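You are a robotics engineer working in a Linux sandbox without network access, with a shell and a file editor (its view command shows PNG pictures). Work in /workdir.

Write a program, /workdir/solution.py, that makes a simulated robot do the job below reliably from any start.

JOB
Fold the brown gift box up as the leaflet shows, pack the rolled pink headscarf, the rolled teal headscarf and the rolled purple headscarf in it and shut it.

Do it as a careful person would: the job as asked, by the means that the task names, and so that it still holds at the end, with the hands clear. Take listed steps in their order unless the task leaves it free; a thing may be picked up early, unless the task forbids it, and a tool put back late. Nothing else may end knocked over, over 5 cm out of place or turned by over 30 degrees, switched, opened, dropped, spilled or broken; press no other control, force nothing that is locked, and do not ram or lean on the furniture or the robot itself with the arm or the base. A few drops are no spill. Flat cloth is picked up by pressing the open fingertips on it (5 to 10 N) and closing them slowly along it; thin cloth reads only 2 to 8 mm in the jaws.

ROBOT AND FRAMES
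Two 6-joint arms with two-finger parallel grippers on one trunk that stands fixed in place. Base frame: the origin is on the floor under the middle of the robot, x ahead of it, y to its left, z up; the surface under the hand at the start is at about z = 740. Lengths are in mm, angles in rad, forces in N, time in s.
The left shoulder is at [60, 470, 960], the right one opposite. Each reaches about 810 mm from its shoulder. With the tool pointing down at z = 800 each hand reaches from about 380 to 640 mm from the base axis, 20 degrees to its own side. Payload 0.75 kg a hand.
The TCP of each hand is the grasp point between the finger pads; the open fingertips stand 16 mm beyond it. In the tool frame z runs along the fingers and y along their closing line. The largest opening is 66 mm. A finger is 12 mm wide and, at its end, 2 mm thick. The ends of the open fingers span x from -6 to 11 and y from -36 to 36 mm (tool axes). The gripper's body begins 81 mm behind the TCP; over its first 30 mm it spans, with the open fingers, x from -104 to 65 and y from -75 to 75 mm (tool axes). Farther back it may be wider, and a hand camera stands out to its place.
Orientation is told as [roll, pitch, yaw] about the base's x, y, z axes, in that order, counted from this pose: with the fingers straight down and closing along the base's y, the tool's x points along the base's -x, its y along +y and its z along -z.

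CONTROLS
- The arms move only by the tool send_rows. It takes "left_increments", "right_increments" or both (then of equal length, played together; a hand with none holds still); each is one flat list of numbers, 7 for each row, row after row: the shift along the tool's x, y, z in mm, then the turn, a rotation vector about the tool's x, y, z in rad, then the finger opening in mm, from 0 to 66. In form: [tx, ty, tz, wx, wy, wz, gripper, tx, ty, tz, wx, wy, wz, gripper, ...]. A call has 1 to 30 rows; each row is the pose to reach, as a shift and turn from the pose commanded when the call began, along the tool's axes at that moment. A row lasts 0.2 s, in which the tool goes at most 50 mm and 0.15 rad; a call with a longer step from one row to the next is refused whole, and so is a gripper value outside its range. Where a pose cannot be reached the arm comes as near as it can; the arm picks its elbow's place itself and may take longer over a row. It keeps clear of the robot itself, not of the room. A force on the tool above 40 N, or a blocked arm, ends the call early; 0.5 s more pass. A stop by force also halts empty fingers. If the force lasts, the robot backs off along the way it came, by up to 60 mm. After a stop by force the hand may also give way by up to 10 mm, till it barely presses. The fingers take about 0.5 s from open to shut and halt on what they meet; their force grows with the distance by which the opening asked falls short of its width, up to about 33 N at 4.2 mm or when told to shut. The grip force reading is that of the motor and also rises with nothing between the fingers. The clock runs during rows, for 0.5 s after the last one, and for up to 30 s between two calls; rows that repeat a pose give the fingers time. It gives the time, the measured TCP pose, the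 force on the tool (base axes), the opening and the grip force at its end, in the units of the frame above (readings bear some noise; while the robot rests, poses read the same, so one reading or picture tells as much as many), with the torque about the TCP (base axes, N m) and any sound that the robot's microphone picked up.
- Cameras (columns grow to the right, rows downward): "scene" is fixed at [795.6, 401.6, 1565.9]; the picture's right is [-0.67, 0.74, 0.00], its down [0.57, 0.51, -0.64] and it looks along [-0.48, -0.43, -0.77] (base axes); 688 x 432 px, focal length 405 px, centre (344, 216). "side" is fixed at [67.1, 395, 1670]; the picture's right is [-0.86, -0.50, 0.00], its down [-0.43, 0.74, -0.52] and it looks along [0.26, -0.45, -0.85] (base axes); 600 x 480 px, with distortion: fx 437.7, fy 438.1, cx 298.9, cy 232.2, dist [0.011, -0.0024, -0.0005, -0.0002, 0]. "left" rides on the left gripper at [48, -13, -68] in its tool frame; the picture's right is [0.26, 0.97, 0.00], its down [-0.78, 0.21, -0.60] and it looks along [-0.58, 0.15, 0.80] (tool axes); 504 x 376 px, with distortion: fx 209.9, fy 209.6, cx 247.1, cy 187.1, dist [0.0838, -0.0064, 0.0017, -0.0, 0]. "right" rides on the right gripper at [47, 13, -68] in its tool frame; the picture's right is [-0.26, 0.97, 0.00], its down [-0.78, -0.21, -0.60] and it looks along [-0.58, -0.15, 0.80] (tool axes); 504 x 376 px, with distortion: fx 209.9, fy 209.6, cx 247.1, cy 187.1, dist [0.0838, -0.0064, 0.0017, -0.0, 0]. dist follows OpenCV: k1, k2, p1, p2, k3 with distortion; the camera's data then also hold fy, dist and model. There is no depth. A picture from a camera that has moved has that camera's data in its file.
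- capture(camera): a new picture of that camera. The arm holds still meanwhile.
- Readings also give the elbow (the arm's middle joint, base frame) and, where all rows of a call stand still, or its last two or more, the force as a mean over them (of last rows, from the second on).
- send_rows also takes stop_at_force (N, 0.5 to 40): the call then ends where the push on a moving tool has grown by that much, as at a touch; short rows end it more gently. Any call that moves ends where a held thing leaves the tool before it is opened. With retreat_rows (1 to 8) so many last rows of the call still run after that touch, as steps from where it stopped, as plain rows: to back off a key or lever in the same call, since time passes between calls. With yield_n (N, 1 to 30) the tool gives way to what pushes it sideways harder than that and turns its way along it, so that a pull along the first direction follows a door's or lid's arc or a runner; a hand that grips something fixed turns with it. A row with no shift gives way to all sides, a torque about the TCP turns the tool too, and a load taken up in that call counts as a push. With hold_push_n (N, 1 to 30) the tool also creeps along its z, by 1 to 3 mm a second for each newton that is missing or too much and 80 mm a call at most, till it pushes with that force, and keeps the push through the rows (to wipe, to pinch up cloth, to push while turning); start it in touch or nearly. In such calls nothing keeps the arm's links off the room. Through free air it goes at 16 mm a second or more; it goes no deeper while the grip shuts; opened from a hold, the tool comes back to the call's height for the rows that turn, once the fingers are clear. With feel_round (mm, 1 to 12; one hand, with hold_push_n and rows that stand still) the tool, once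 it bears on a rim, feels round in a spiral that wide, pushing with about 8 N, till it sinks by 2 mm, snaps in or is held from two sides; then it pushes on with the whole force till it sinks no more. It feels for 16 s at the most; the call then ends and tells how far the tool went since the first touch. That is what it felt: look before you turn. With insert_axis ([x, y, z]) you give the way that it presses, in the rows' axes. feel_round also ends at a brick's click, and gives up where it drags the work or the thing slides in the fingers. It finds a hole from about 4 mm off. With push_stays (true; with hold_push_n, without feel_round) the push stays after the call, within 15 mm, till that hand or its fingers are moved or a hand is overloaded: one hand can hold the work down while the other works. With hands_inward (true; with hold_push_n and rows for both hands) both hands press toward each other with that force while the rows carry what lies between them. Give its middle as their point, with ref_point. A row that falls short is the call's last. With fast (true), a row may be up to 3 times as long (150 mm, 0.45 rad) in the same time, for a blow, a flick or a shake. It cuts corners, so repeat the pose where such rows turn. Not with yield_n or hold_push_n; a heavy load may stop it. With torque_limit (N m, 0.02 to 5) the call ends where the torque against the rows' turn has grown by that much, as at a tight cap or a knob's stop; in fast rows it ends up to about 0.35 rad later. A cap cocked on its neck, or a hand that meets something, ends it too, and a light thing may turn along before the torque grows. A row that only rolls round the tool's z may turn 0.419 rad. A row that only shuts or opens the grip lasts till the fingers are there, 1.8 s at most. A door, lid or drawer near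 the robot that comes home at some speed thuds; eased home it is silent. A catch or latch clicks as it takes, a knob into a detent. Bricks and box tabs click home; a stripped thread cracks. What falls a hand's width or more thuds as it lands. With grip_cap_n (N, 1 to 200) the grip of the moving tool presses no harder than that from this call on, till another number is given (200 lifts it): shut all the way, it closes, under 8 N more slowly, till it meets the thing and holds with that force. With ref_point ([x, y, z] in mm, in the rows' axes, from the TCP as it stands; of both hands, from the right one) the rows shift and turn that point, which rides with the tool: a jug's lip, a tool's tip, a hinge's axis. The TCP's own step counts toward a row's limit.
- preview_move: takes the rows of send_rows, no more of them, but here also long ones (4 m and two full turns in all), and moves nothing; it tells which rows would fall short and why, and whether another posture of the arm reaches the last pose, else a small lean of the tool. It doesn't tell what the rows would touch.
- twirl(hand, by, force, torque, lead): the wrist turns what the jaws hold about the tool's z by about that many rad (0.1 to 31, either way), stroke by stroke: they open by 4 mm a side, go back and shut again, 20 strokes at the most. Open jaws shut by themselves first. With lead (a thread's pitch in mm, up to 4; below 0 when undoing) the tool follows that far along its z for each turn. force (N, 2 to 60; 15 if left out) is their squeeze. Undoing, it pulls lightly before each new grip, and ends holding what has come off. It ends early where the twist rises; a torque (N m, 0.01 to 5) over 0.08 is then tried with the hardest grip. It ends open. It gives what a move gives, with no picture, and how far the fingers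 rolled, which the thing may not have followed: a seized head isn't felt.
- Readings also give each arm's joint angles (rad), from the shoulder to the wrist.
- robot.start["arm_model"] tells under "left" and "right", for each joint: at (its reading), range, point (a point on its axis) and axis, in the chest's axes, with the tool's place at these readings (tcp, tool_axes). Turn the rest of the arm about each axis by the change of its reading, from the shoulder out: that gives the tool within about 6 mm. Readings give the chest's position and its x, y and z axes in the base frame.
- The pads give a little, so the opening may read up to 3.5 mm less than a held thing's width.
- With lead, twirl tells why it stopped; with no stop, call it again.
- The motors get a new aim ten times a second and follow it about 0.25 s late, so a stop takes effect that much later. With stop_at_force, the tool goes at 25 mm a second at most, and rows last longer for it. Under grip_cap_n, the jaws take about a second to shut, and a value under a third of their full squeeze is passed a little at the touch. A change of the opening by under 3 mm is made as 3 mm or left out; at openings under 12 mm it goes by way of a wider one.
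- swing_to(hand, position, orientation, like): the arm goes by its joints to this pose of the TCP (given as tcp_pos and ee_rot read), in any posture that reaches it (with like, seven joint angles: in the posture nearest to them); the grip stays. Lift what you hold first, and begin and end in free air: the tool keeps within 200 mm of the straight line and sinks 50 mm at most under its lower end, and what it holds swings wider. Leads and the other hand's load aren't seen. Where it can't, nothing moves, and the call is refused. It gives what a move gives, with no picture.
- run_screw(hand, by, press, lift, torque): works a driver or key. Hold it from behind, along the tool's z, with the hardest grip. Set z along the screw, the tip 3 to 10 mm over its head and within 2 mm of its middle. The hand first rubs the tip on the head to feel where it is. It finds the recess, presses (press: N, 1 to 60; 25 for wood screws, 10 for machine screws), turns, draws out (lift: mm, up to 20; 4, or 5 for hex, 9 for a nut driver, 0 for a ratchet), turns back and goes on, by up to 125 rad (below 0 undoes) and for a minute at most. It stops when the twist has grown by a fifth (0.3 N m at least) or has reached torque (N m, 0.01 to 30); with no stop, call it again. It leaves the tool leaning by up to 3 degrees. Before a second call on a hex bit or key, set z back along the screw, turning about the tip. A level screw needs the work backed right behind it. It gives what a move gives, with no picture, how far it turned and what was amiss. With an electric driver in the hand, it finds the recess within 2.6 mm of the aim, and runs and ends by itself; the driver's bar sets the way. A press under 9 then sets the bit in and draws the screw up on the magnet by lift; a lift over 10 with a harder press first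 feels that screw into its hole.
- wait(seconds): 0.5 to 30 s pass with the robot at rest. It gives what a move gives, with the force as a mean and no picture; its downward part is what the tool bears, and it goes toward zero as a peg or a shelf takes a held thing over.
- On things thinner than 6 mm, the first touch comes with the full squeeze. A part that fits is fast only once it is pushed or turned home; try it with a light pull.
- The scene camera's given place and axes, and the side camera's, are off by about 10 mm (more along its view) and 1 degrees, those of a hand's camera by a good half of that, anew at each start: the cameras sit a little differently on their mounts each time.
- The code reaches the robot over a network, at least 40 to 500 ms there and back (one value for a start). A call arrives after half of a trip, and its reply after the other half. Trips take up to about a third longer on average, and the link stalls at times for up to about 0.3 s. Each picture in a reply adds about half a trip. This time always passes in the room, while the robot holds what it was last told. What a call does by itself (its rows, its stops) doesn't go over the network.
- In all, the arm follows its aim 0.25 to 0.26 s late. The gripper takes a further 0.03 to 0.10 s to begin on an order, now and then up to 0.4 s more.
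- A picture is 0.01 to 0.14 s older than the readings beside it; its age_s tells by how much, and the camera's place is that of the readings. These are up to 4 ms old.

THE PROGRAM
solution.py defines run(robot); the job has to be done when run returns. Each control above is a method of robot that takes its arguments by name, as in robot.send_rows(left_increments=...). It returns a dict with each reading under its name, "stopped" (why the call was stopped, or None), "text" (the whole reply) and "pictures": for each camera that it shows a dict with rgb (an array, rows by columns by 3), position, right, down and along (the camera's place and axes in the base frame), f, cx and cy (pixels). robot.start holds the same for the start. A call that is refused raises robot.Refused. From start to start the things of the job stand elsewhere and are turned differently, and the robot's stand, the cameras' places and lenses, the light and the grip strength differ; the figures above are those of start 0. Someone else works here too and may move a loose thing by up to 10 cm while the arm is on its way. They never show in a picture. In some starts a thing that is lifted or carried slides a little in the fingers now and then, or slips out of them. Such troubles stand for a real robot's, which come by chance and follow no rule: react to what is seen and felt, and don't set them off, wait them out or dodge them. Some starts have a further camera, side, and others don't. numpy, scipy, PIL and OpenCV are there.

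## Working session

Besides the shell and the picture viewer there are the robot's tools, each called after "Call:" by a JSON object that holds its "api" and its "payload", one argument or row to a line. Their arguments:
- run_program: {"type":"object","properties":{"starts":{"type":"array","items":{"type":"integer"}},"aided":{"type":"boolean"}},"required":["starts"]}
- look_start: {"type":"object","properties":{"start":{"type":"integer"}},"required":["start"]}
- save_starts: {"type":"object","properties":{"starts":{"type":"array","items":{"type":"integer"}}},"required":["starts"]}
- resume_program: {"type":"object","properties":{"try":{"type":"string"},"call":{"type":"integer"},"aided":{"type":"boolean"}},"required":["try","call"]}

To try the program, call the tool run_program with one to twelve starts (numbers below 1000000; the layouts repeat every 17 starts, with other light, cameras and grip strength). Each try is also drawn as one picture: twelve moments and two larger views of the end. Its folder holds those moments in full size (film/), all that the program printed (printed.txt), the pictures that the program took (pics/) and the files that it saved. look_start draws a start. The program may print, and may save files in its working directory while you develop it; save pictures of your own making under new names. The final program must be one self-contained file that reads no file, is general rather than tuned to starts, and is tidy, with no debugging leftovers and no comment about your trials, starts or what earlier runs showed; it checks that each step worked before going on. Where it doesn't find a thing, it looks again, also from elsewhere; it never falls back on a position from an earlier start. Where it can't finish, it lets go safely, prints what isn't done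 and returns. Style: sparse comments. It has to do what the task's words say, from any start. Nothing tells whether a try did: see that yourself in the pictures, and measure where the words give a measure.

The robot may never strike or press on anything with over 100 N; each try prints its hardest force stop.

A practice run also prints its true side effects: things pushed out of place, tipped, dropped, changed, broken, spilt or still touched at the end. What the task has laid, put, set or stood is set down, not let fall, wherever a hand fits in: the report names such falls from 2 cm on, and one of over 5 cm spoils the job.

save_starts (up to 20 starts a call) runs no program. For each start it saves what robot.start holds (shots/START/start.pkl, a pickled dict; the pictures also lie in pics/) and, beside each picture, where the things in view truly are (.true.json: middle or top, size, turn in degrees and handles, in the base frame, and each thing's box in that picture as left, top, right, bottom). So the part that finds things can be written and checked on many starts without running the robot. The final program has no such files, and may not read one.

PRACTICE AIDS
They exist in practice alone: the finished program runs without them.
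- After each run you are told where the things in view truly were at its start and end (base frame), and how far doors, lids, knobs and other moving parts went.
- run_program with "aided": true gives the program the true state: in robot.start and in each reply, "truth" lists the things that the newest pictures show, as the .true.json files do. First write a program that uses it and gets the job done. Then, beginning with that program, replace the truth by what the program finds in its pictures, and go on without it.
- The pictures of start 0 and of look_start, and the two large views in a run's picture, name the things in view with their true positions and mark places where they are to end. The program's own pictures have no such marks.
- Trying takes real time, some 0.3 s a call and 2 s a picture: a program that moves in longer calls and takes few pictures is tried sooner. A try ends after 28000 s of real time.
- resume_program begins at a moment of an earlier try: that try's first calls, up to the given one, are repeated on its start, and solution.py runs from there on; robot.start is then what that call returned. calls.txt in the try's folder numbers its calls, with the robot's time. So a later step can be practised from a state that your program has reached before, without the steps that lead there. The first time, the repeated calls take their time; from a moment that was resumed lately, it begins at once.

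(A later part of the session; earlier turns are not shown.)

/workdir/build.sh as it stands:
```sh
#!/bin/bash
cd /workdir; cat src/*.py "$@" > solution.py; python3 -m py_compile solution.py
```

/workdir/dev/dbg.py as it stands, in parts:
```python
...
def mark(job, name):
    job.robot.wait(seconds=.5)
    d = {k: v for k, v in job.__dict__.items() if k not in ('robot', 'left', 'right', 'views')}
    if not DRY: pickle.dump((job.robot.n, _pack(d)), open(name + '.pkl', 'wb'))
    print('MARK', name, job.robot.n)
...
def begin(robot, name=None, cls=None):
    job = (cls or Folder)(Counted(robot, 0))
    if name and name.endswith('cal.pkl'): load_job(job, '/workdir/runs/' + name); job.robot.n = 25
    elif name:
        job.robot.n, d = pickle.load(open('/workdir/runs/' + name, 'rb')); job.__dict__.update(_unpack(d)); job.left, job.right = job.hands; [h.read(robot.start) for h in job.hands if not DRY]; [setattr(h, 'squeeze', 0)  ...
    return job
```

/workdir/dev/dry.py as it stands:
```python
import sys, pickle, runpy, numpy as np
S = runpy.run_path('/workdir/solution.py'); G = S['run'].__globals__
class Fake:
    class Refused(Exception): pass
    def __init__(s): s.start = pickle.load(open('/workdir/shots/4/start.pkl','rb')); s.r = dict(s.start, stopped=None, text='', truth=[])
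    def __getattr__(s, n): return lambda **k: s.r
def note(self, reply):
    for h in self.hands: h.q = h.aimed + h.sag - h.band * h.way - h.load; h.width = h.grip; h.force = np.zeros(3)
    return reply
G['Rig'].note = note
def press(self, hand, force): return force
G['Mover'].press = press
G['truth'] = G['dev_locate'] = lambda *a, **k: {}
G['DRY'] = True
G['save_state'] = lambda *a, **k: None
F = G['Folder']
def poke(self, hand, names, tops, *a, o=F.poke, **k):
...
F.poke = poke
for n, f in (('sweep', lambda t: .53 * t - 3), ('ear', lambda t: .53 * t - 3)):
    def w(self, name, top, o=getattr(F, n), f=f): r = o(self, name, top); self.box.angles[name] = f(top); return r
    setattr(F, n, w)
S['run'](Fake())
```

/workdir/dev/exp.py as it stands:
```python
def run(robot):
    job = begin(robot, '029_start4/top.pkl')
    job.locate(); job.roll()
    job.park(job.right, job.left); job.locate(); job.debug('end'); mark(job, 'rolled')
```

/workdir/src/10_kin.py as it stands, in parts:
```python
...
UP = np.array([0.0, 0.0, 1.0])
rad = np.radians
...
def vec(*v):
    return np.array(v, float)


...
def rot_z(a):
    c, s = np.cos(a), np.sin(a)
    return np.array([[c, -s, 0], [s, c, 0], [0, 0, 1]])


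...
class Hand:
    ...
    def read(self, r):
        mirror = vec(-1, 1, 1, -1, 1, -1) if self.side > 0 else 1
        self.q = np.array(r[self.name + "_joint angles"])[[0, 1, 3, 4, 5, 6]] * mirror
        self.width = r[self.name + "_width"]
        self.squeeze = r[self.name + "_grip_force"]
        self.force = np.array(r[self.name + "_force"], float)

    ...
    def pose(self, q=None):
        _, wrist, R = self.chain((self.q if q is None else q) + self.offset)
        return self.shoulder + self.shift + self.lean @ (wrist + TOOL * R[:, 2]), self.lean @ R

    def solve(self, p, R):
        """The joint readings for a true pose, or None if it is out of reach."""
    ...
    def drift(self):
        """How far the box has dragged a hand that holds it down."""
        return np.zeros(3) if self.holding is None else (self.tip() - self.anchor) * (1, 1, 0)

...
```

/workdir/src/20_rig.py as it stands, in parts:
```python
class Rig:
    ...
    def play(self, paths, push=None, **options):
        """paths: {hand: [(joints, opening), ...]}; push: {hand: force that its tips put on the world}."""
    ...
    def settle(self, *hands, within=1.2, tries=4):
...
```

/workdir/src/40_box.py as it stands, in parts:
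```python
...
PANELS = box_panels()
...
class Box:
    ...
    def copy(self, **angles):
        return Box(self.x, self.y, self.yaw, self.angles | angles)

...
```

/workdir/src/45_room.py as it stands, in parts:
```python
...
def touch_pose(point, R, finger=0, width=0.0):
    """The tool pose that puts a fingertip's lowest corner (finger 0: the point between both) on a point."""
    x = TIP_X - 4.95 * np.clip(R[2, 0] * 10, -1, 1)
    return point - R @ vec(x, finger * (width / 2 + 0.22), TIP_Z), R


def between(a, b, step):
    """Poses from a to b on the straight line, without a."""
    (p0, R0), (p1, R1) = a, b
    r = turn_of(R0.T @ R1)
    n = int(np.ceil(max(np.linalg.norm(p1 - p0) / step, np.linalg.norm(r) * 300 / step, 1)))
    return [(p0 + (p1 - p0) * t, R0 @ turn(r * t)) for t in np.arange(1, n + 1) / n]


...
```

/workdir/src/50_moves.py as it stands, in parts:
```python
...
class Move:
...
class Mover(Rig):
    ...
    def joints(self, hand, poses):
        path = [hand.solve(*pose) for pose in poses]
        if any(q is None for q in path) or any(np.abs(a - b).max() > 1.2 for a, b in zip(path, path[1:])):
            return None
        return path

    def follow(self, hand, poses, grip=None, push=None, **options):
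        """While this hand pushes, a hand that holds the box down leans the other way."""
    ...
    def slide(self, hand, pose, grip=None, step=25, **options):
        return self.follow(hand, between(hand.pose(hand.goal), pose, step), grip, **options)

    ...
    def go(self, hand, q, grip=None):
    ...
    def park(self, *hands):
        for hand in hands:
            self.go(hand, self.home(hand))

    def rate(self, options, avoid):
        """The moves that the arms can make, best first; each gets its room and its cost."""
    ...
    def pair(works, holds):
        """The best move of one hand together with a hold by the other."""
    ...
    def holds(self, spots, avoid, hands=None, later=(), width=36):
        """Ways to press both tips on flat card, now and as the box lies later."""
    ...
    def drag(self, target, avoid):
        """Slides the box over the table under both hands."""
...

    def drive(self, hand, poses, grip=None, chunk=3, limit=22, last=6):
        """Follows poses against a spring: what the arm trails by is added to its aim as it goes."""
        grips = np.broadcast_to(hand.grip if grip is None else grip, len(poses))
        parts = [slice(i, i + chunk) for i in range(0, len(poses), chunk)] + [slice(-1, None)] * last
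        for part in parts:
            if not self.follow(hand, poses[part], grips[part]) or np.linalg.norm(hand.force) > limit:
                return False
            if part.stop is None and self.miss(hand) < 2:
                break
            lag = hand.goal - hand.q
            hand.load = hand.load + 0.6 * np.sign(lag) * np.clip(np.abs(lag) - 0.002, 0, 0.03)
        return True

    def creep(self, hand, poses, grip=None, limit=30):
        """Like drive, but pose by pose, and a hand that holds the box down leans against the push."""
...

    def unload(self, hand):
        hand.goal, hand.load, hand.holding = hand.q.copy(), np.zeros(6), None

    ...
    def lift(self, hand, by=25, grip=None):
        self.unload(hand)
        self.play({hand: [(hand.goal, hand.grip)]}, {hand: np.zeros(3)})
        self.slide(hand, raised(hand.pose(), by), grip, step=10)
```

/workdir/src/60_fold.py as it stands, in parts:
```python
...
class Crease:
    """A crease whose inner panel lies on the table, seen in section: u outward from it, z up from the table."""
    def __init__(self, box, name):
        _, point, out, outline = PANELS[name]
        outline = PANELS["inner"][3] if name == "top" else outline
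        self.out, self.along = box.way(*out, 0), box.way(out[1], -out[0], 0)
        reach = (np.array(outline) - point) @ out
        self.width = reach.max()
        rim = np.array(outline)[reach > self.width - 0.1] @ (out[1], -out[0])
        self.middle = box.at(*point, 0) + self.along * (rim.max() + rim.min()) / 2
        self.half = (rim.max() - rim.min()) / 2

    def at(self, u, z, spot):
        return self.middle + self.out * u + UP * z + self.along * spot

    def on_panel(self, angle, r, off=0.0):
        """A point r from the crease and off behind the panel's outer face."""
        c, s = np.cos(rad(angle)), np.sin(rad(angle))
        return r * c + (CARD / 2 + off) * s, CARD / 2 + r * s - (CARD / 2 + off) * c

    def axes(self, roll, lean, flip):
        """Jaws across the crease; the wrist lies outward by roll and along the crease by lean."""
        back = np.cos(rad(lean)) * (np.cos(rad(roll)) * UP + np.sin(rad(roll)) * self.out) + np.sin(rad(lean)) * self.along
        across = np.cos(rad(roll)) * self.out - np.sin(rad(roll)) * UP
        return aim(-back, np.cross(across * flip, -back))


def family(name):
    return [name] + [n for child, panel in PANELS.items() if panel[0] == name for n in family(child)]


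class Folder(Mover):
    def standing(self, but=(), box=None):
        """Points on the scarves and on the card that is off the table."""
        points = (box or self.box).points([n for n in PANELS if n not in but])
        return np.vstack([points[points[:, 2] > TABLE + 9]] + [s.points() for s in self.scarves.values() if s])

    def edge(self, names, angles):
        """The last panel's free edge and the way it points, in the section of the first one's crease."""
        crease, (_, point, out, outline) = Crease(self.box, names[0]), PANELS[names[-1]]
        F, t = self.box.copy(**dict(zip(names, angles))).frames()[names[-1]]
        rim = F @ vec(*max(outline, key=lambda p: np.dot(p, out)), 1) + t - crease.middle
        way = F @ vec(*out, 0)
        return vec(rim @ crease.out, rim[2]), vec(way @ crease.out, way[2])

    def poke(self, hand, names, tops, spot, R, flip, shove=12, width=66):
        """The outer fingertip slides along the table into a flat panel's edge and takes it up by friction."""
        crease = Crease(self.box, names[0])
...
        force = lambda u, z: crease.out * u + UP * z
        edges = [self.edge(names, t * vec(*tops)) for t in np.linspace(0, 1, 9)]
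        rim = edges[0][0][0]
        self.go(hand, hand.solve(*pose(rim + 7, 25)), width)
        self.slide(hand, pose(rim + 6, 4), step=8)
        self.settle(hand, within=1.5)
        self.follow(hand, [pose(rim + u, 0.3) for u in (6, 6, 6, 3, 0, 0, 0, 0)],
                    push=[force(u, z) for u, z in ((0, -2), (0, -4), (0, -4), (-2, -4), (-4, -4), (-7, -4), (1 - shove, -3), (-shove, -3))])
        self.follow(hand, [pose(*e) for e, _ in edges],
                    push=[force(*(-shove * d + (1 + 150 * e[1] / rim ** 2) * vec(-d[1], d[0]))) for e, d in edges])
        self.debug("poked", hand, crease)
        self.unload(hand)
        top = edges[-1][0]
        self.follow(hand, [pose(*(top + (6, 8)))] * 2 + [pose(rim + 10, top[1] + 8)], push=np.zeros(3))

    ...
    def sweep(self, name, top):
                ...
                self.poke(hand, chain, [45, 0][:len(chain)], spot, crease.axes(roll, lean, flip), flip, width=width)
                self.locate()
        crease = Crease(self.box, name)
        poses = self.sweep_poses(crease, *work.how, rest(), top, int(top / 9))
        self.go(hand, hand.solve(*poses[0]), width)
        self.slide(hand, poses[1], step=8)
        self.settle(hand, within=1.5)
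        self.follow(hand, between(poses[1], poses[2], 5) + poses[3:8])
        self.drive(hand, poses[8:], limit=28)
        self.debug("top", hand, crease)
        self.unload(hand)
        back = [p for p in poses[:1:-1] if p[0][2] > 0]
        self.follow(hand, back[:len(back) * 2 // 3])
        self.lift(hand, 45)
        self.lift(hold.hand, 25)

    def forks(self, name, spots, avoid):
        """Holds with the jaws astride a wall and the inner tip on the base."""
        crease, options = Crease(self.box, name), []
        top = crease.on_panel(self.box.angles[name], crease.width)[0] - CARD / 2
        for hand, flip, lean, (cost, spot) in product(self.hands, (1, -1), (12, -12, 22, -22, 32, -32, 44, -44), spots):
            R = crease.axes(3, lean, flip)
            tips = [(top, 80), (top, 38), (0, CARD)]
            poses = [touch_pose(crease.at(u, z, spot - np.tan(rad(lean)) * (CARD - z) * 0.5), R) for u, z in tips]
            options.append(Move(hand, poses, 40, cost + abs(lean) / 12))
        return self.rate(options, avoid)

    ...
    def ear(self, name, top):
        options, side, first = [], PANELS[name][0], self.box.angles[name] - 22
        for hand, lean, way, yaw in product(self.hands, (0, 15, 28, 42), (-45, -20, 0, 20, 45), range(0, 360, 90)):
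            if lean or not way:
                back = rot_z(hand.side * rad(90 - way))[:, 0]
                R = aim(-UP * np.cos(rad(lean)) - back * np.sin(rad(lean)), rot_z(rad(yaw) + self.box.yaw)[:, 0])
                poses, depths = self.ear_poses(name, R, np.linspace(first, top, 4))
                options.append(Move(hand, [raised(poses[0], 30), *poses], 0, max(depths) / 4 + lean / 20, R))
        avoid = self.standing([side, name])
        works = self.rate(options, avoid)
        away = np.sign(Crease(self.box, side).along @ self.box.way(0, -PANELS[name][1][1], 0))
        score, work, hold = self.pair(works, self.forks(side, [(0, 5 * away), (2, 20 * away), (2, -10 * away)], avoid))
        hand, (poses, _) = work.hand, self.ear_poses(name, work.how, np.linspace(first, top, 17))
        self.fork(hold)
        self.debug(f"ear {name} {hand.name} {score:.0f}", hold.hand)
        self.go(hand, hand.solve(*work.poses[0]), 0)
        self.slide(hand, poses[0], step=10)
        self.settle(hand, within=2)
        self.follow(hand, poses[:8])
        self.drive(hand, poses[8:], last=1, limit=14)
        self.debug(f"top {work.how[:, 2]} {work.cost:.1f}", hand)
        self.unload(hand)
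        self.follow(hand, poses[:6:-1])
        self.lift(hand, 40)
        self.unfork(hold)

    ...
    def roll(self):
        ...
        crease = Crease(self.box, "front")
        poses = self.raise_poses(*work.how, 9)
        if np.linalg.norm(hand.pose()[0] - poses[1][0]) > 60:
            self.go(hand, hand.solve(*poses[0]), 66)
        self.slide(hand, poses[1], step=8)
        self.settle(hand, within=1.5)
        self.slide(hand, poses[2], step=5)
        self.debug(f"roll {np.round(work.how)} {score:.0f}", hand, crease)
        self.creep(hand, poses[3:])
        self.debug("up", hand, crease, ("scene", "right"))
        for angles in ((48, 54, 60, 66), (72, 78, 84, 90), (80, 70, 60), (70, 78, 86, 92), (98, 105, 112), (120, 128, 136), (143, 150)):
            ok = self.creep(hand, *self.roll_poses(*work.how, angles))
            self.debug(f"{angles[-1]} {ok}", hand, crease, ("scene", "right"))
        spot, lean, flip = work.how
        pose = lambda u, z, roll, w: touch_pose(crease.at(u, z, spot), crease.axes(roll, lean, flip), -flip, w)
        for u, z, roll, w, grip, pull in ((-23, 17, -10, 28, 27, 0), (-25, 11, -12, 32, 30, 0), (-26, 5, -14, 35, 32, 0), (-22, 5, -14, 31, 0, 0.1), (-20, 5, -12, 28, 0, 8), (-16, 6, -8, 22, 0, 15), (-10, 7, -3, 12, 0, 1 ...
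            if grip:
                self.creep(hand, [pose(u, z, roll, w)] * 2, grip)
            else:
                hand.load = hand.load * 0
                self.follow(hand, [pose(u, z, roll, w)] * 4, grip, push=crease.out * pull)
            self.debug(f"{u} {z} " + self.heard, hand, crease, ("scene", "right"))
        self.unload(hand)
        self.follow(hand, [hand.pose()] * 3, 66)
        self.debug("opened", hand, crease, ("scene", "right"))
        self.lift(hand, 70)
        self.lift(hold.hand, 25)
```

Call:
{"api": "resume_program", "payload": {
  "try": "029_start4",
  "call": 374,
  "aided": true
}}

```text
start 4: the program ran to its end; ended at 567 s after 118 calls; force stops 0; side effects: none; picture: runs/034_start4/film.png
truly, at the start (base frame, mm): brown gift box middle [401.0, -42.0, 741.0], turned 0.0 degrees; rolled pink headscarf middle [529.0, 325.0, 752.0], turned 117.0 degrees; brown gift box inside top [401.0, -40.0, 743.0], turned 0.0 degrees; rolled teal headscarf middle [333.0, -296.0, 752.0], turned -114.0 degrees; rolled purple headscarf middle [509.0, -291.0, 752.0], turned -111.0 degrees; brown gift box left back ear middle [280.0, 53.0, 741.0], turned to 0.0 degrees (shut 90.0, open 0.0); brown gift box left lid wing middle [290.0, 147.0, 741.0], turned to 0.0 degrees (shut 90.0, open 0.0); brown gift box inner wall middle [401.0, -192.0, 741.0], turned to -0.0 degrees (shut 90.0, open 0.0); brown gift box wall top middle [401.0, -165.0, 741.0], turned to -0.0 degrees (shut 90.0, open 0.0); brown gift box left side middle [280.0, -42.0, 741.0], turned to 0.0 degrees (shut 90.0, open 0.0); brown gift box front wall middle [401.0, -137.0, 741.0], turned to -0.0 degrees (shut 90.0, open 0.0); brown gift box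 back wall middle [401.0, 54.0, 741.0], turned to -0.0 degrees (shut 90.0, open 0.0); brown gift box left front ear middle [281.0, -139.0, 741.0], turned to -0.0 degrees (shut 90.0, open 0.0); brown gift box lid middle [400.0, 145.0, 741.0], turned to -0.0 degrees (shut 90.0, open 0.0); brown gift box lid flap middle [400.0, 231.0, 741.0], turned to 0.0 degrees (shut 90.0, open 0.0); brown gift box right front ear middle [522.0, -139.0, 741.0], turned to -0.0 degrees (shut 90.0, open 0.0)
truly, at the end (base frame, mm): brown gift box middle [381.0, -11.0, 742.0], turned 6.0 degrees; rolled pink headscarf middle [529.0, 325.0, 752.0], turned 117.0 degrees; brown gift box inside top [381.0, -9.0, 743.0], turned 6.0 degrees; rolled teal headscarf middle [333.0, -296.0, 752.0], turned -114.0 degrees; rolled purple headscarf middle [509.0, -291.0, 752.0], turned -111.0 degrees; brown gift box lid flap middle [353.0, 260.0, 742.0], turned to 0.0 degrees (shut 90.0, open 0.0); brown gift box left lid wing middle [252.0, 166.0, 742.0], turned to 0.1 degrees (shut 90.0, open 0.0); brown gift box lid middle [362.0, 174.0, 742.0], turned to -0.0 degrees (shut 90.0, open 0.0); brown gift box wall top middle [391.0, -111.0, 783.0], turned to 56.0 degrees (shut 90.0, open 0.0); brown gift box right lid wing middle [471.0, 188.0, 742.0], turned to 0.1 degrees (shut 90.0, open 0.0); brown gift box left front ear middle [320.0, -88.0, 767.0], turned to 85.3 degrees (shut 90.0, open 0.0); brown gift box inner wall middle [389.0, -87.0, 790.0], turned to 61.3 degrees (shut 90.0, open 0.0); brown gift box front wall middle [390.0, -97.0, 761.0], turned to 51.9 degrees (shut 90.0, open 0.0); brown gift box back wall middle [371.0, 84.0, 742.0], turned to 0.0 degrees (shut 90.0, open 0.0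); brown gift box left back ear middle [304.0, 52.0, 767.0], turned to 83.9 degrees (shut 90.0, open 0.0); brown gift box right front ear middle [457.0, -74.0, 767.0], turned to 85.3 degrees (shut 90.0, open 0.0)
truly, parts that move: brown gift box left back ear turns from 90 (shut) to 0 (open) degrees: 0 at the start, 0 to 84 on the way, 83.9 at the end; brown gift box left lid wing turns from 90 (shut) to 0 (open) degrees: 0 at the start, 0 to 0.1 on the way, 0.1 at the end; brown gift box inner wall turns from 90 (shut) to 0 (open) degrees: -0 at the start, -0 to 110.9 on the way, 61.3 at the end; brown gift box wall top turns from 90 (shut) to 0 (open) degrees: -0 at the start, -0 to 98.9 on the way, 56 at the end; brown gift box left side turns from 90 (shut) to 0 (open) degrees: 0 at the start, 0 to 91.5 on the way, 87.4 at the end; brown gift box front wall turns from 90 (shut) to 0 (open) degrees: -0 at the start, -0 to 92 on the way, 51.9 at the end; brown gift box back wall turns from 90 (shut) to 0 (open) degrees: -0 at the start, -0 to 0.3 on the way, 0 at the end; brown gift box left front ear turns from 90 (shut) to 0 (open) degrees: -0 at the start, -0 to 92.1 on the way, 85.3 at the end
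21.6] [380.0, -11.0, 741.0] 6.0  {'top': 81.8, 'inner': 6.2, 'front': 91.0, 'front ear+': 104.7, 'side-': 87.7, 'side+': 87.8}
60 True tips [-31.7  70.    2.7  36.8] w47.3/48 g1 F[-0.1 -1.1  2. ] d[ 1.  -0.5] H[-3.7  1.6 22.2] [380.0, -11.0, 741.0] 6.0  {'top': 63.8, 'inner': 1.9, 'front': 85.8, 'front ear+': 89.2, 'side-': 86.4}
92 True tips [-39.7  51.2   2.3  37.7] w43.7/43 g0 F[-1.3 -4.5  3. ] d[ 1.2 -0.5] H[-0.1  4.1 22.1] [380.0, -11.0, 741.0] 6.0  {'top': 86.2, 'inner': 4.8, 'front': 89.6, 'front ear+': 91.3, 'side-': 88.5, 'side+': 88.9}
112 True tips [-38.5  40.8   2.5  39. ] w40.6/39 g0 F[-3.4 -4.9  4.4] d[ 0.9 -0.4] H[ 0.6  0.9 20.1] [380.0, -11.0, 741.0] 6.0  {'top': 97.3, 'inner': 9.5, 'side-': 91.1, 'side+': 90.1}
136 True tips [-32.9  28.8   1.4  33.5] w34.2/34 g2 F[-1.1  1.4  8.6] d[ 0.9 -0.4] H[-0.3  0.6 21.2] [380.0, -11.0, 741.0] 6.0  {'top': 98.9, 'inner': 32.9, 'front': 90.5, 'front ear+': 90.0}
150 True tips [-26.   21.    1.6  24.7] w27.4/28 g1 F[3.1 5.6 4.8] d[ 0.9 -0.5] H[-0.3  0.  21.9] [380.0, -11.0, 741.0] 6.0  {'inner': 51.7}
-23 17  tips [-23.5  16.4   4.   21.3] w27.4/27 g1 F[-1.7 -0.4  4.5] d[ 1.  -0.8] H[-0.5  3.  22.5] [380.0, -11.0, 741.0] 6.0  {'inner': 57.3}
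-25 11  tips [-24.9  10.5   5.   16.9] w30.2/30 g7 F[2.1 4.8 3.3] d[ 1.  -0.8] H[ 0.4  2.2 23. ] [380.0, -11.0, 741.0] 6.0  {'inner': 66.8, 'front': 89.4, 'top': 92.8, 'side-': 90.0}
-26 5  tips [-23.4   3.6   8.2  11.6] w32.2/32 g0 F[0.  2.5 0. ] d[ 0.8 -0.7] H[-0.6  3.2 23.7] [380.0, -11.0, 741.0] 6.0  {'inner': 68.5}
-22 5  tips [-8.6  7.5  5.7 11.2] w14.3/0 g26 F[-0.4 -4.9  4.3] d[1.9 0.1] H[-2.5  3.1 21.8] [381.0, -10.0, 741.0] 6.0  {'inner': 110.8, 'front': 90.5, 'top': 69.2, 'side-': 89.1}
-20 5  tips [-8.8  7.5  3.7 10.1] w12.3/0 g26 F[-0.5  6.7  2.2] d[ 1.9 -0.2] H[-1.3 -2.7 23.8] [381.0, -10.0, 741.0] 6.0  {}
-16 6  tips [-9.1  8.4  0.7  9.7] w9.5/0 g26 F[ 1.2 17.7  1.4] d[ 1.5 -0.3] H[-1.5 -7.6 22.7] [381.0, -10.0, 741.0] 6.0  {}
-10 7  tips [-8.9  8.3 -0.1  8.7] w8.4/0 g26 F[ 0.5 20.7  2.1] d[ 2.3 -0.4] H[ -0.1 -11.2  22.2] [381.0, -11.0, 741.0] 6.0  {}
-8 7  tips [-7.9  8.   1.   8.4] w8.4/0 g26 F[2.6 0.2 0.2] d[ 1.6 -0.2] H[-1.4  2.1 23.2] [381.0, -11.0, 741.0] 6.0  {}
opened tips [-37.3   5.3  29.2   8.1] w66.1/66 g0 F[-0.3  0.7 -1. ] d[ 1.6 -0.2] H[-2.   1.8 22.1] [381.0, -11.0, 741.0] 6.0  {'front': 52.1, 'inner': 61.7, 'top': 56.1, 'front ear+': 85.6, 'side-': 87.8, 'side+': 87.8}
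end [381.0, -11.0, 742.0] 6.0  {'front ear-': 85.3}
MARK rolled 492
```

```bash
cd /workdir
python3 - <<'E'
s=open('src/60_fold.py').read()
s=s.replace(''', (-16, 6, -8, 22, 0, 15), (-10, 7, -3, 12, 0, 18), (-8, 7, -3, 10, 0, 0.1)):''','''):''')
s=s.replace('''            self.debug(f"{u} {z} " + self.heard, hand, crease, ("scene", "right"))
''','''            self.debug(f"{u} {z} " + self.heard, hand, crease, ("scene", "right"))
        for roll, down, cap in ((-8, 0.1, 200), (-8, 12, 200), (-14, 20, 200), (-14, 15, 12), (-14, 10, 6)):
            self.follow(hand, [pose(-8, 5, roll, 10)] * 4, 0, push=-UP * down, grip_cap_n=cap)
            self.debug(f"down {down} {cap} " + self.heard, hand, crease, ("scene", "right"))
''')
s=s.replace('''        self.follow(hand, [hand.pose()] * 3, 66)
        self.debug("opened"''','''        self.follow(hand, [hand.pose()] * 3, 66, grip_cap_n=200)
        self.debug("opened"''')
open('src/60_fold.py','w').write(s)
E
./build.sh dev/dbg.py dev/exp.py; python3 dev/dry.py 2>&1 | tail -3
```

```text
opened tips [-29.1 -19.2  35.   -1.7] w66.0/66 g0 F[0. 0. 0.] d[0. 0.] H[0. 0. 0.] None None  {}
end None None  {}
MARK rolled 490
```

Call:
{"api": "resume_program", "payload": {
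  "try": "029_start4",
  "call": 374,
  "aided": true
}}

```text
start 4: the program ran to its end; ended at 574 s after 125 calls; force stops 0; side effects: none; picture: runs/035_start4/film.png
truly, at the start (base frame, mm): brown gift box middle [401.0, -42.0, 741.0], turned 0.0 degrees; rolled pink headscarf middle [529.0, 325.0, 752.0], turned 117.0 degrees; brown gift box inside top [401.0, -40.0, 743.0], turned 0.0 degrees; rolled teal headscarf middle [333.0, -296.0, 752.0], turned -114.0 degrees; rolled purple headscarf middle [509.0, -291.0, 752.0], turned -111.0 degrees; brown gift box left back ear middle [280.0, 53.0, 741.0], turned to 0.0 degrees (shut 90.0, open 0.0); brown gift box left lid wing middle [290.0, 147.0, 741.0], turned to 0.0 degrees (shut 90.0, open 0.0); brown gift box inner wall middle [401.0, -192.0, 741.0], turned to -0.0 degrees (shut 90.0, open 0.0); brown gift box wall top middle [401.0, -165.0, 741.0], turned to -0.0 degrees (shut 90.0, open 0.0); brown gift box left side middle [280.0, -42.0, 741.0], turned to 0.0 degrees (shut 90.0, open 0.0); brown gift box front wall middle [401.0, -137.0, 741.0], turned to -0.0 degrees (shut 90.0, open 0.0); brown gift box back wall middle [401.0, 54.0, 741.0], turned to -0.0 degrees (shut 90.0, open 0.0); brown gift box left front ear middle [281.0, -139.0, 741.0], turned to -0.0 degrees (shut 90.0, open 0.0); brown gift box lid middle [400.0, 145.0, 741.0], turned to -0.0 degrees (shut 90.0, open 0.0); brown gift box lid flap middle [400.0, 231.0, 741.0], turned to 0.0 degrees (shut 90.0, open 0.0); brown gift box right front ear middle [522.0, -139.0, 741.0], turned to -0.0 degrees (shut 90.0, open 0.0)
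truly, at the end (base frame, mm): brown gift box middle [381.0, -10.0, 742.0], turned 6.0 degrees; rolled pink headscarf middle [529.0, 325.0, 752.0], turned 117.0 degrees; brown gift box inside top [380.0, -8.0, 743.0], turned 6.0 degrees; rolled teal headscarf middle [333.0, -296.0, 752.0], turned -114.0 degrees; rolled purple headscarf middle [509.0, -291.0, 752.0], turned -111.0 degrees; brown gift box lid flap middle [354.0, 261.0, 742.0], turned to 0.0 degrees (shut 90.0, open 0.0); brown gift box lid middle [362.0, 175.0, 742.0], turned to -0.1 degrees (shut 90.0, open 0.0); brown gift box left lid wing middle [252.0, 167.0, 742.0], turned to 0.1 degrees (shut 90.0, open 0.0); brown gift box right lid wing middle [472.0, 189.0, 742.0], turned to 0.1 degrees (shut 90.0, open 0.0); brown gift box wall top middle [387.0, -78.0, 790.0], turned to 80.9 degrees (shut 90.0, open 0.0); brown gift box front wall middle [388.0, -82.0, 766.0], turned to 89.5 degrees (shut 90.0, open 0.0); brown gift box inner wall middle [387.0, -74.0, 767.0], turned to 98.1 degrees (shut 90.0, open 0.0); brown gift box back wall middle [371.0, 85.0, 742.0], turned to 0.1 degrees (shut 90.0, open 0.0); brown gift box left back ear middle [304.0, 54.0, 766.0], turned to 83.9 degrees (shut 90.0, open 0.0); brown gift box right back ear middle [443.0, 68.0, 765.0], turned to 82.2 degrees (shut 90.0, open 0.0); brown gift box right front ear middle [454.0, -71.0, 765.0], turned to 89.6 degrees (shut 90.0, open 0.0)
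truly, parts that move: brown gift box left back ear turns from 90 (shut) to 0 (open) degrees: 0 at the start, 0 to 84 on the way, 83.9 at the end; brown gift box left lid wing turns from 90 (shut) to 0 (open) degrees: 0 at the start, 0 to 0.1 on the way, 0.1 at the end; brown gift box inner wall turns from 90 (shut) to 0 (open) degrees: -0 at the start, -0 to 109.9 on the way, 98.1 at the end; brown gift box wall top turns from 90 (shut) to 0 (open) degrees: -0 at the start, -0 to 98.8 on the way, 80.9 at the end; brown gift box left side turns from 90 (shut) to 0 (open) degrees: 0 at the start, 0 to 90.5 on the way, 89.6 at the end; brown gift box front wall turns from 90 (shut) to 0 (open) degrees: -0 at the start, -0 to 91.4 on the way, 89.5 at the end; brown gift box back wall turns from 90 (shut) to 0 (open) degrees: -0 at the start, -0 to 0.3 on the way, 0.1 at the end; brown gift box left front ear turns from 90 (shut) to 0 (open) degrees: -0 at the start, -0 to 98.9 on the way, 98.9 at the end
2  1.9 21.9] [380.0, -11.0, 741.0] 5.0  {'top': 62.6, 'inner': 1.8, 'front': 86.6, 'front ear+': 89.3, 'side-': 86.6}
92 True tips [-40.3  52.1   2.   38.3] w44.0/43 g0 F[-1.3 -3.3  2.2] d[ 0.8 -0.5] H[-1.5  3.3 22.3] [380.0, -11.0, 741.0] 5.0  {'top': 85.1, 'inner': 4.8, 'front': 89.9, 'front ear+': 92.1, 'side-': 88.4, 'side+': 88.8}
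112 True tips [-39.1  41.5   2.2  39.5] w40.9/39 g0 F[-2.5 -3.2  4.1] d[ 1.5 -0.6] H[-1.   4.8 23.2] [380.0, -11.0, 741.0] 5.0  {'top': 97.3, 'inner': 9.3, 'side-': 90.4, 'side+': 90.2}
136 True tips [-31.3  29.    2.7  33.5] w33.9/34 g0 F[2.3 3.3 6.8] d[ 0.9 -0.7] H[-2.2  3.2 22.8] [380.0, -11.0, 741.0] 5.0  {'top': 98.8, 'inner': 33.7, 'front ear+': 90.0}
150 True tips [-25.6  22.    3.6  26. ] w29.1/28 g2 F[4.1 7.1 3. ] d[ 1.1 -1.4] H[-1.  -0.1 22.1] [380.0, -11.0, 741.0] 5.0  {'inner': 50.0}
-23 17  tips [-23.1  16.6   3.6  21.3] w26.6/27 g2 F[-0.6  3.   3.8] d[ 1.2 -1.1] H[ 1.2  2.8 24.6] [380.0, -11.0, 741.0] 5.0  {'inner': 57.9}
-25 11  tips [-25.2  11.5   4.6  17.7] w30.0/30 g1 F[-3.9 -0.2  5.1] d[ 0.6 -0.7] H[ 1.9  0.1 20.7] [380.0, -11.0, 741.0] 5.0  {}
-26 5  tips [-25.2   4.    7.3  12.1] w33.0/32 g6 F[3.1 8.5 0.1] d[ 1.2 -0.5] H[ 0.8  0.4 22.2] [380.0, -11.0, 741.0] 5.0  {'inner': 60.4, 'top': 97.0}
-22 5  tips [-8.6  8.3  5.4 11.8] w14.0/0 g26 F[-0.4 -1.2  4.3] d[ 1.2 -0.5] H[-1.   1.4 21.8] [380.0, -11.0, 741.0] 5.0  {'inner': 109.9, 'top': 70.2, 'side-': 89.5}
-20 5  tips [-7.5  7.8  5.  10.4] w12.3/0 g22 F[0.4 6.  4.4] d[ 1.6 -0.6] H[ 1.4 -5.4 21.7] [380.0, -11.0, 741.0] 6.0  {}
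down 0.1 200  tips [-8.6  8.7  1.2 10. ] w9.5/0 g25 F[0.2 0.6 5.9] d[ 1.4 -1.1] H[ 0.4 -0.4 22.4] [380.0, -11.0, 741.0] 6.0  {}
down 12 200  tips [-7.7  8.6  2.1  9.9] w9.5/0 g24 F[ 0.3 -2.4 23.3] d[ 1.4 -1.1] H[ 1.5 -2.3 19.6] [380.0, -11.0, 741.0] 6.0  {'inner': 107.6, 'top': 72.6}
down 20 200 heard: click, click tips [-8.3  6.8  5.8 10.2] w14.0/0 g26 F[-3.5 -6.8 32.3] d[ 1.3 -0.5] H[ 1.9 -3.8 20. ] [380.0, -11.0, 741.0] 6.0  {'inner': 99.7, 'top': 80.8}
down 15 12 heard: click, click tips [-8.4  3.9  6.2  7.6] w14.6/0 g12 F[-4.8 -9.  23.7] d[ 1.3 -0.5] H[ 2.3 -2.5 19.8] [380.0, -11.0, 741.0] 6.0  {}
down 10 6 heard: click, click tips [-8.5  3.9  6.3  7.6] w14.8/0 g6 F[ 0.6 -2.3 11.8] d[ 1.3 -0.7] H[ 1.  -2.7 20.1] [380.0, -11.0, 741.0] 6.0  {}
opened tips [-23.8   4.4  38.5  20.4] w63.8/66 g0 F[ 0.2 -5.7 11.8] d[1.2 0.5] H[ 0.5 -1.1 20.6] [380.0, -10.0, 741.0] 6.0  {'inner': 98.1}
end [381.0, -10.0, 742.0] 6.0  {}
MARK rolled 499
```

```bash
cd /workdir
python3 - <<'E'
s=open('src/50_moves.py').read()
i=s.index('    def drive('); j=s.index('    def unload(')
s=s[:i]+'''    def drive(self, hand, poses, grip=None, chunk=1, limit=30):
        """Follows poses on the box against a spring: what the arm trails by is added to its aim as it goes."""
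        other, grips = self.other(hand), np.broadcast_to(hand.grip if grip is None else grip, len(poses))
        for end in [*range(chunk, len(poses), chunk), len(poses)]:
            part = slice((end - 1) // chunk * chunk, end)
            for _ in range(3 if chunk == 1 or end == len(poses) else 1):
                path = self.joints(hand, [(p + other.drift(), R) for p, R in poses[part]])
                if path is None:
                    return False
                paths, push = {hand: list(zip(path, grips[part]))}, {}
                if other.holding is not None:
                    paths[other], push[other] = [(other.goal, other.grip)], other.holding + hand.force * (0.6, 0.6, 0)
                if not self.play(paths, push) or np.linalg.norm(hand.force) > limit:
                    return False
                miss, part = self.miss(hand), slice(end - 1, end)
                hand.load = hand.load + 0.7 * (hand.goal - hand.q) * np.clip(miss - 1.5, 0, 12) / (miss + 1e-6)
                if miss < 4:
                    break
        return True

'''+s[j:]
open('src/50_moves.py','w').write(s)
s=open('src/60_fold.py').read()
s=s.replace('self.creep(','self.drive(').replace('self.drive(hand, poses[8:], last=1, limit=14)','self.drive(hand, poses[8:], chunk=3, limit=14)')
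i=s.index('    def poke('); j=s.index('    def forks(')
s=s[:i]+'''    def poke(self, hand, name, top, spot, lean, flip, width, shove=13):
        """The outer finger's pad slides along the table into a flat panel's edge and takes it up by friction."""
        crease = Crease(self.box, name)
        R = crease.axes(np.degrees(4.5 / width), lean, flip)
        pose = lambda u, z: touch_pose(crease.at(u, z, spot), R, flip, width)
        force = lambda u, z: crease.out * u + UP * z
        rim, angles = crease.width, np.linspace(0, top, 9)
        self.go(hand, hand.solve(*pose(rim + 7, 25)), width)
        self.slide(hand, pose(rim + 6, 4), step=8)
        self.settle(hand, within=1.5)
        self.follow(hand, [pose(rim + u, 0.3) for u in (6, 6, 6, 3, 0, 0, 0, 0)],
                    push=[force(u, z) for u, z in ((0, -2), (0, -4), (0, -4), (-2, -4), (-4, -4), (-7, -4), (1 - shove, -3), (-shove, -3))])
        self.follow(hand, [pose(*crease.on_panel(a, rim, -0.5)) for a in angles],
                    push=[force(*rot_z(rad(a))[:2, :2] @ (-shove, 1 + min(a, 15) * 16 / rim)) for a in angles])
        self.debug("poked", hand, crease)
        self.unload(hand)
        u, z = crease.on_panel(top, rim)
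        self.follow(hand, [pose(u + 6, z + 8)] * 2 + [pose(rim + 10, z + 8)], push=np.zeros(3))

    @staticmethod
    def sweep_poses(crease, spot, lean, flip, width, roll, end, rest, top, count):
        """The outer finger comes down beside the raised edge, takes it up and goes on round the crease."""
        edge = lambda angle: vec(*crease.on_panel(angle, crease.width))
        under = np.clip(edge(rest)[1] - 4.5, 2, 10)
        face = under * vec(np.tan(rad(roll + 5)), 1)
        tips = [(edge(rest) - face + (11, 30), 0), (edge(rest) - face + (9, 0), 0)]
        for angle in np.linspace(rest, top, count):
            t = np.clip((angle - 40) / 45, 0, 1)
            tip = (1 - t) * (edge(angle) - face - (4, 0)) + t * vec(*crease.on_panel(angle, crease.width - 10))
            tips.append((tip, np.clip((angle - 50) / 70, 0, 1)))
        widths = [width + t * (28 - width) for _, t in tips]
        return [touch_pose(crease.at(*tip, spot), crease.axes(roll + t * (end - roll), lean, flip), flip, w)
                for (tip, t), w in zip(tips, widths)], widths

    def sweep(self, name, top):
        crease, options = Crease(self.box, name), []
        rest = lambda: self.box.angles[name] + (name == "top") * self.box.angles["inner"]
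        for hand, flip, lean, spot, (width, roll), end in product(
                self.hands, (1, -1), (0, 15, -15, 28, -28, 38, -38), (0, 0.6, -0.6), ((40, 20), (66, 20), (66, 12), (66, 6)), (12, 40)):
            how = spot * min(crease.half, 30 if name == "top" else 99), lean, flip, width, roll, end
            poses, widths = self.sweep_poses(crease, *how, rest(), top, 4)
            poses = [touch_pose(crease.at(crease.width, 0, how[0]), crease.axes(5, lean, flip), flip, width)] + poses
            options.append(Move(hand, poses, [width] + widths, abs(lean) / 6 + 2 * abs(spot) - roll / 6, how))
        works = self.rate(options, self.standing(family(name)))
        swept = np.vstack([self.standing(box=self.box.copy(**{name: a})) for a in (90, min(top, 160))])
        if name == "top":
            spots = [(abs(x) / 15, (x, -92)) for x in (-15, 0, 15)]
        elif PANELS[name][0] == "base":
            spots = [(abs(y) / 25, (x, y)) for x in (-25, 25) for y in (-45, -20, 20, 45)]
        else:
            spots = [((200 - y) / 25 if name == "flap" else abs(y - 190) / 25, (x, y)) for x in (-45, 0, 45) for y in (150, 180, 220)]
        score, work, hold = self.pair(works, self.holds(spots, swept, width=14 if name == "top" else 36))
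        hand = work.hand
        self.hold(hold, 24)
        self.debug(f"sweep {name} {hand.name} {np.round(work.how)} {score:.0f}", hold.hand)
        for _ in range(3):
            if rest() < 8.5:
                self.poke(hand, name, 40, *work.how[:4])
                self.locate()
                hold.hand.anchor = hold.hand.tip()
        crease = Crease(self.box, name)
        poses, widths = self.sweep_poses(crease, *work.how, rest(), top, int(top / 9))
        self.go(hand, hand.solve(*poses[0]), widths[0])
        self.slide(hand, poses[1], step=8)
        self.settle(hand, within=1.5)
        self.follow(hand, between(poses[1], poses[2], 5))
        self.drive(hand, poses[3:], widths[3:], chunk=3, limit=26)
        self.debug("top", hand, crease)
        self.unload(hand)
        back = poses[:1:-1]
        self.follow(hand, back[:len(back) * 2 // 3])
        self.lift(hand, 45)
        self.lift(hold.hand, 25)

'''+s[j:]
s=s.replace('R = crease.axes(3, lean, flip)','R = crease.axes(-4, lean, flip)')
s=s.replace('''        outline = PANELS["inner"][3] if name == "top" else outline''','''        outline = PANELS[{"top": "inner", "back": "lid"}.get(name, name)][3]''')
i=s.index('    def edge('); j=s.index('    def poke(')
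s=s[:i]+s[j:]
open('src/60_fold.py','w').write(s)
s=open('dev/dry.py').read()
s=s.replace('''def poke(self, hand, names, tops, *a, o=F.poke, **k):
    o(self, hand, names, tops, *a, **k); self.box.angles.update({n: .53 * t - 3 for n, t in zip(names, tops)})''','''def poke(self, hand, name, top, *a, o=F.poke, **k):
    o(self, hand, name, top, *a, **k); self.box.angles[name] = .53 * top - 3''')
open('dev/dry.py','w').write(s)
E
cat > dev/exp.py <<'E'
def run(robot):
    job = begin(robot, '035_start4/rolled.pkl')
    job.locate()
    job.drag(Box(385, -90, 0, job.box.angles), job.standing())
    for name in ('wing+', 'wing-', 'flap'):
        job.locate(); job.sweep(name, 176)
    job.park(job.right, job.left); job.locate(); job.debug('end'); mark(job, 'wings')
E
./build.sh dev/dbg.py dev/exp.py; time python3 dev/dry.py 2>&1 | tail -13
```

```text
sweep wing+ left [  0. -28.   1.  40.  20.  40.] 8 w36.0/36 g0 F[0. 0. 0.] None None  {}
poked tips [-53.8  14.2 -14.2   6.9] w40.0/40 g0 F[0. 0. 0.] d[ 33.  -52.7] H[0. 0. 0.] None None  {}
top tips [-51.6  23.4 -29.8   5.1] w28.0/28 g0 F[0. 0. 0.] d[0. 0.] H[0. 0. 0.] None None  {}
sweep wing- left [ 0. 38. -1. 66.  6. 12.] 4 w36.0/36 g0 F[0. 0. 0.] None None  {}
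poked tips [-71.7  36.2  -5.9  30.1] w66.0/66 g0 F[0. 0. 0.] d[-69.7 -14.5] H[0. 0. 0.] None None  {}
top tips [-57.6  11.  -29.8   5.1] w28.0/28 g0 F[0. 0. 0.] d[0. 0.] H[0. 0. 0.] None None  {}
sweep flap left [ 0.  0.  1. 40. 20. 40.] 13 w36.0/36 g0 F[0. 0. 0.] None None  {}
poked tips [-40.4  37.8  -0.5  31.7] w40.0/40 g0 F[0. 0. 0.] d[-40.7  -8.4] H[0. 0. 0.] None None  {}
top tips [-51.4  23.4 -29.6   5.1] w28.0/28 g0 F[0. 0. 0.] d[0. 0.] H[0. 0. 0.] None None  {}
end None None  {}
MARK wings 590
real	0m5.746s
user	0m5.763s
sys	0m0.072s
```

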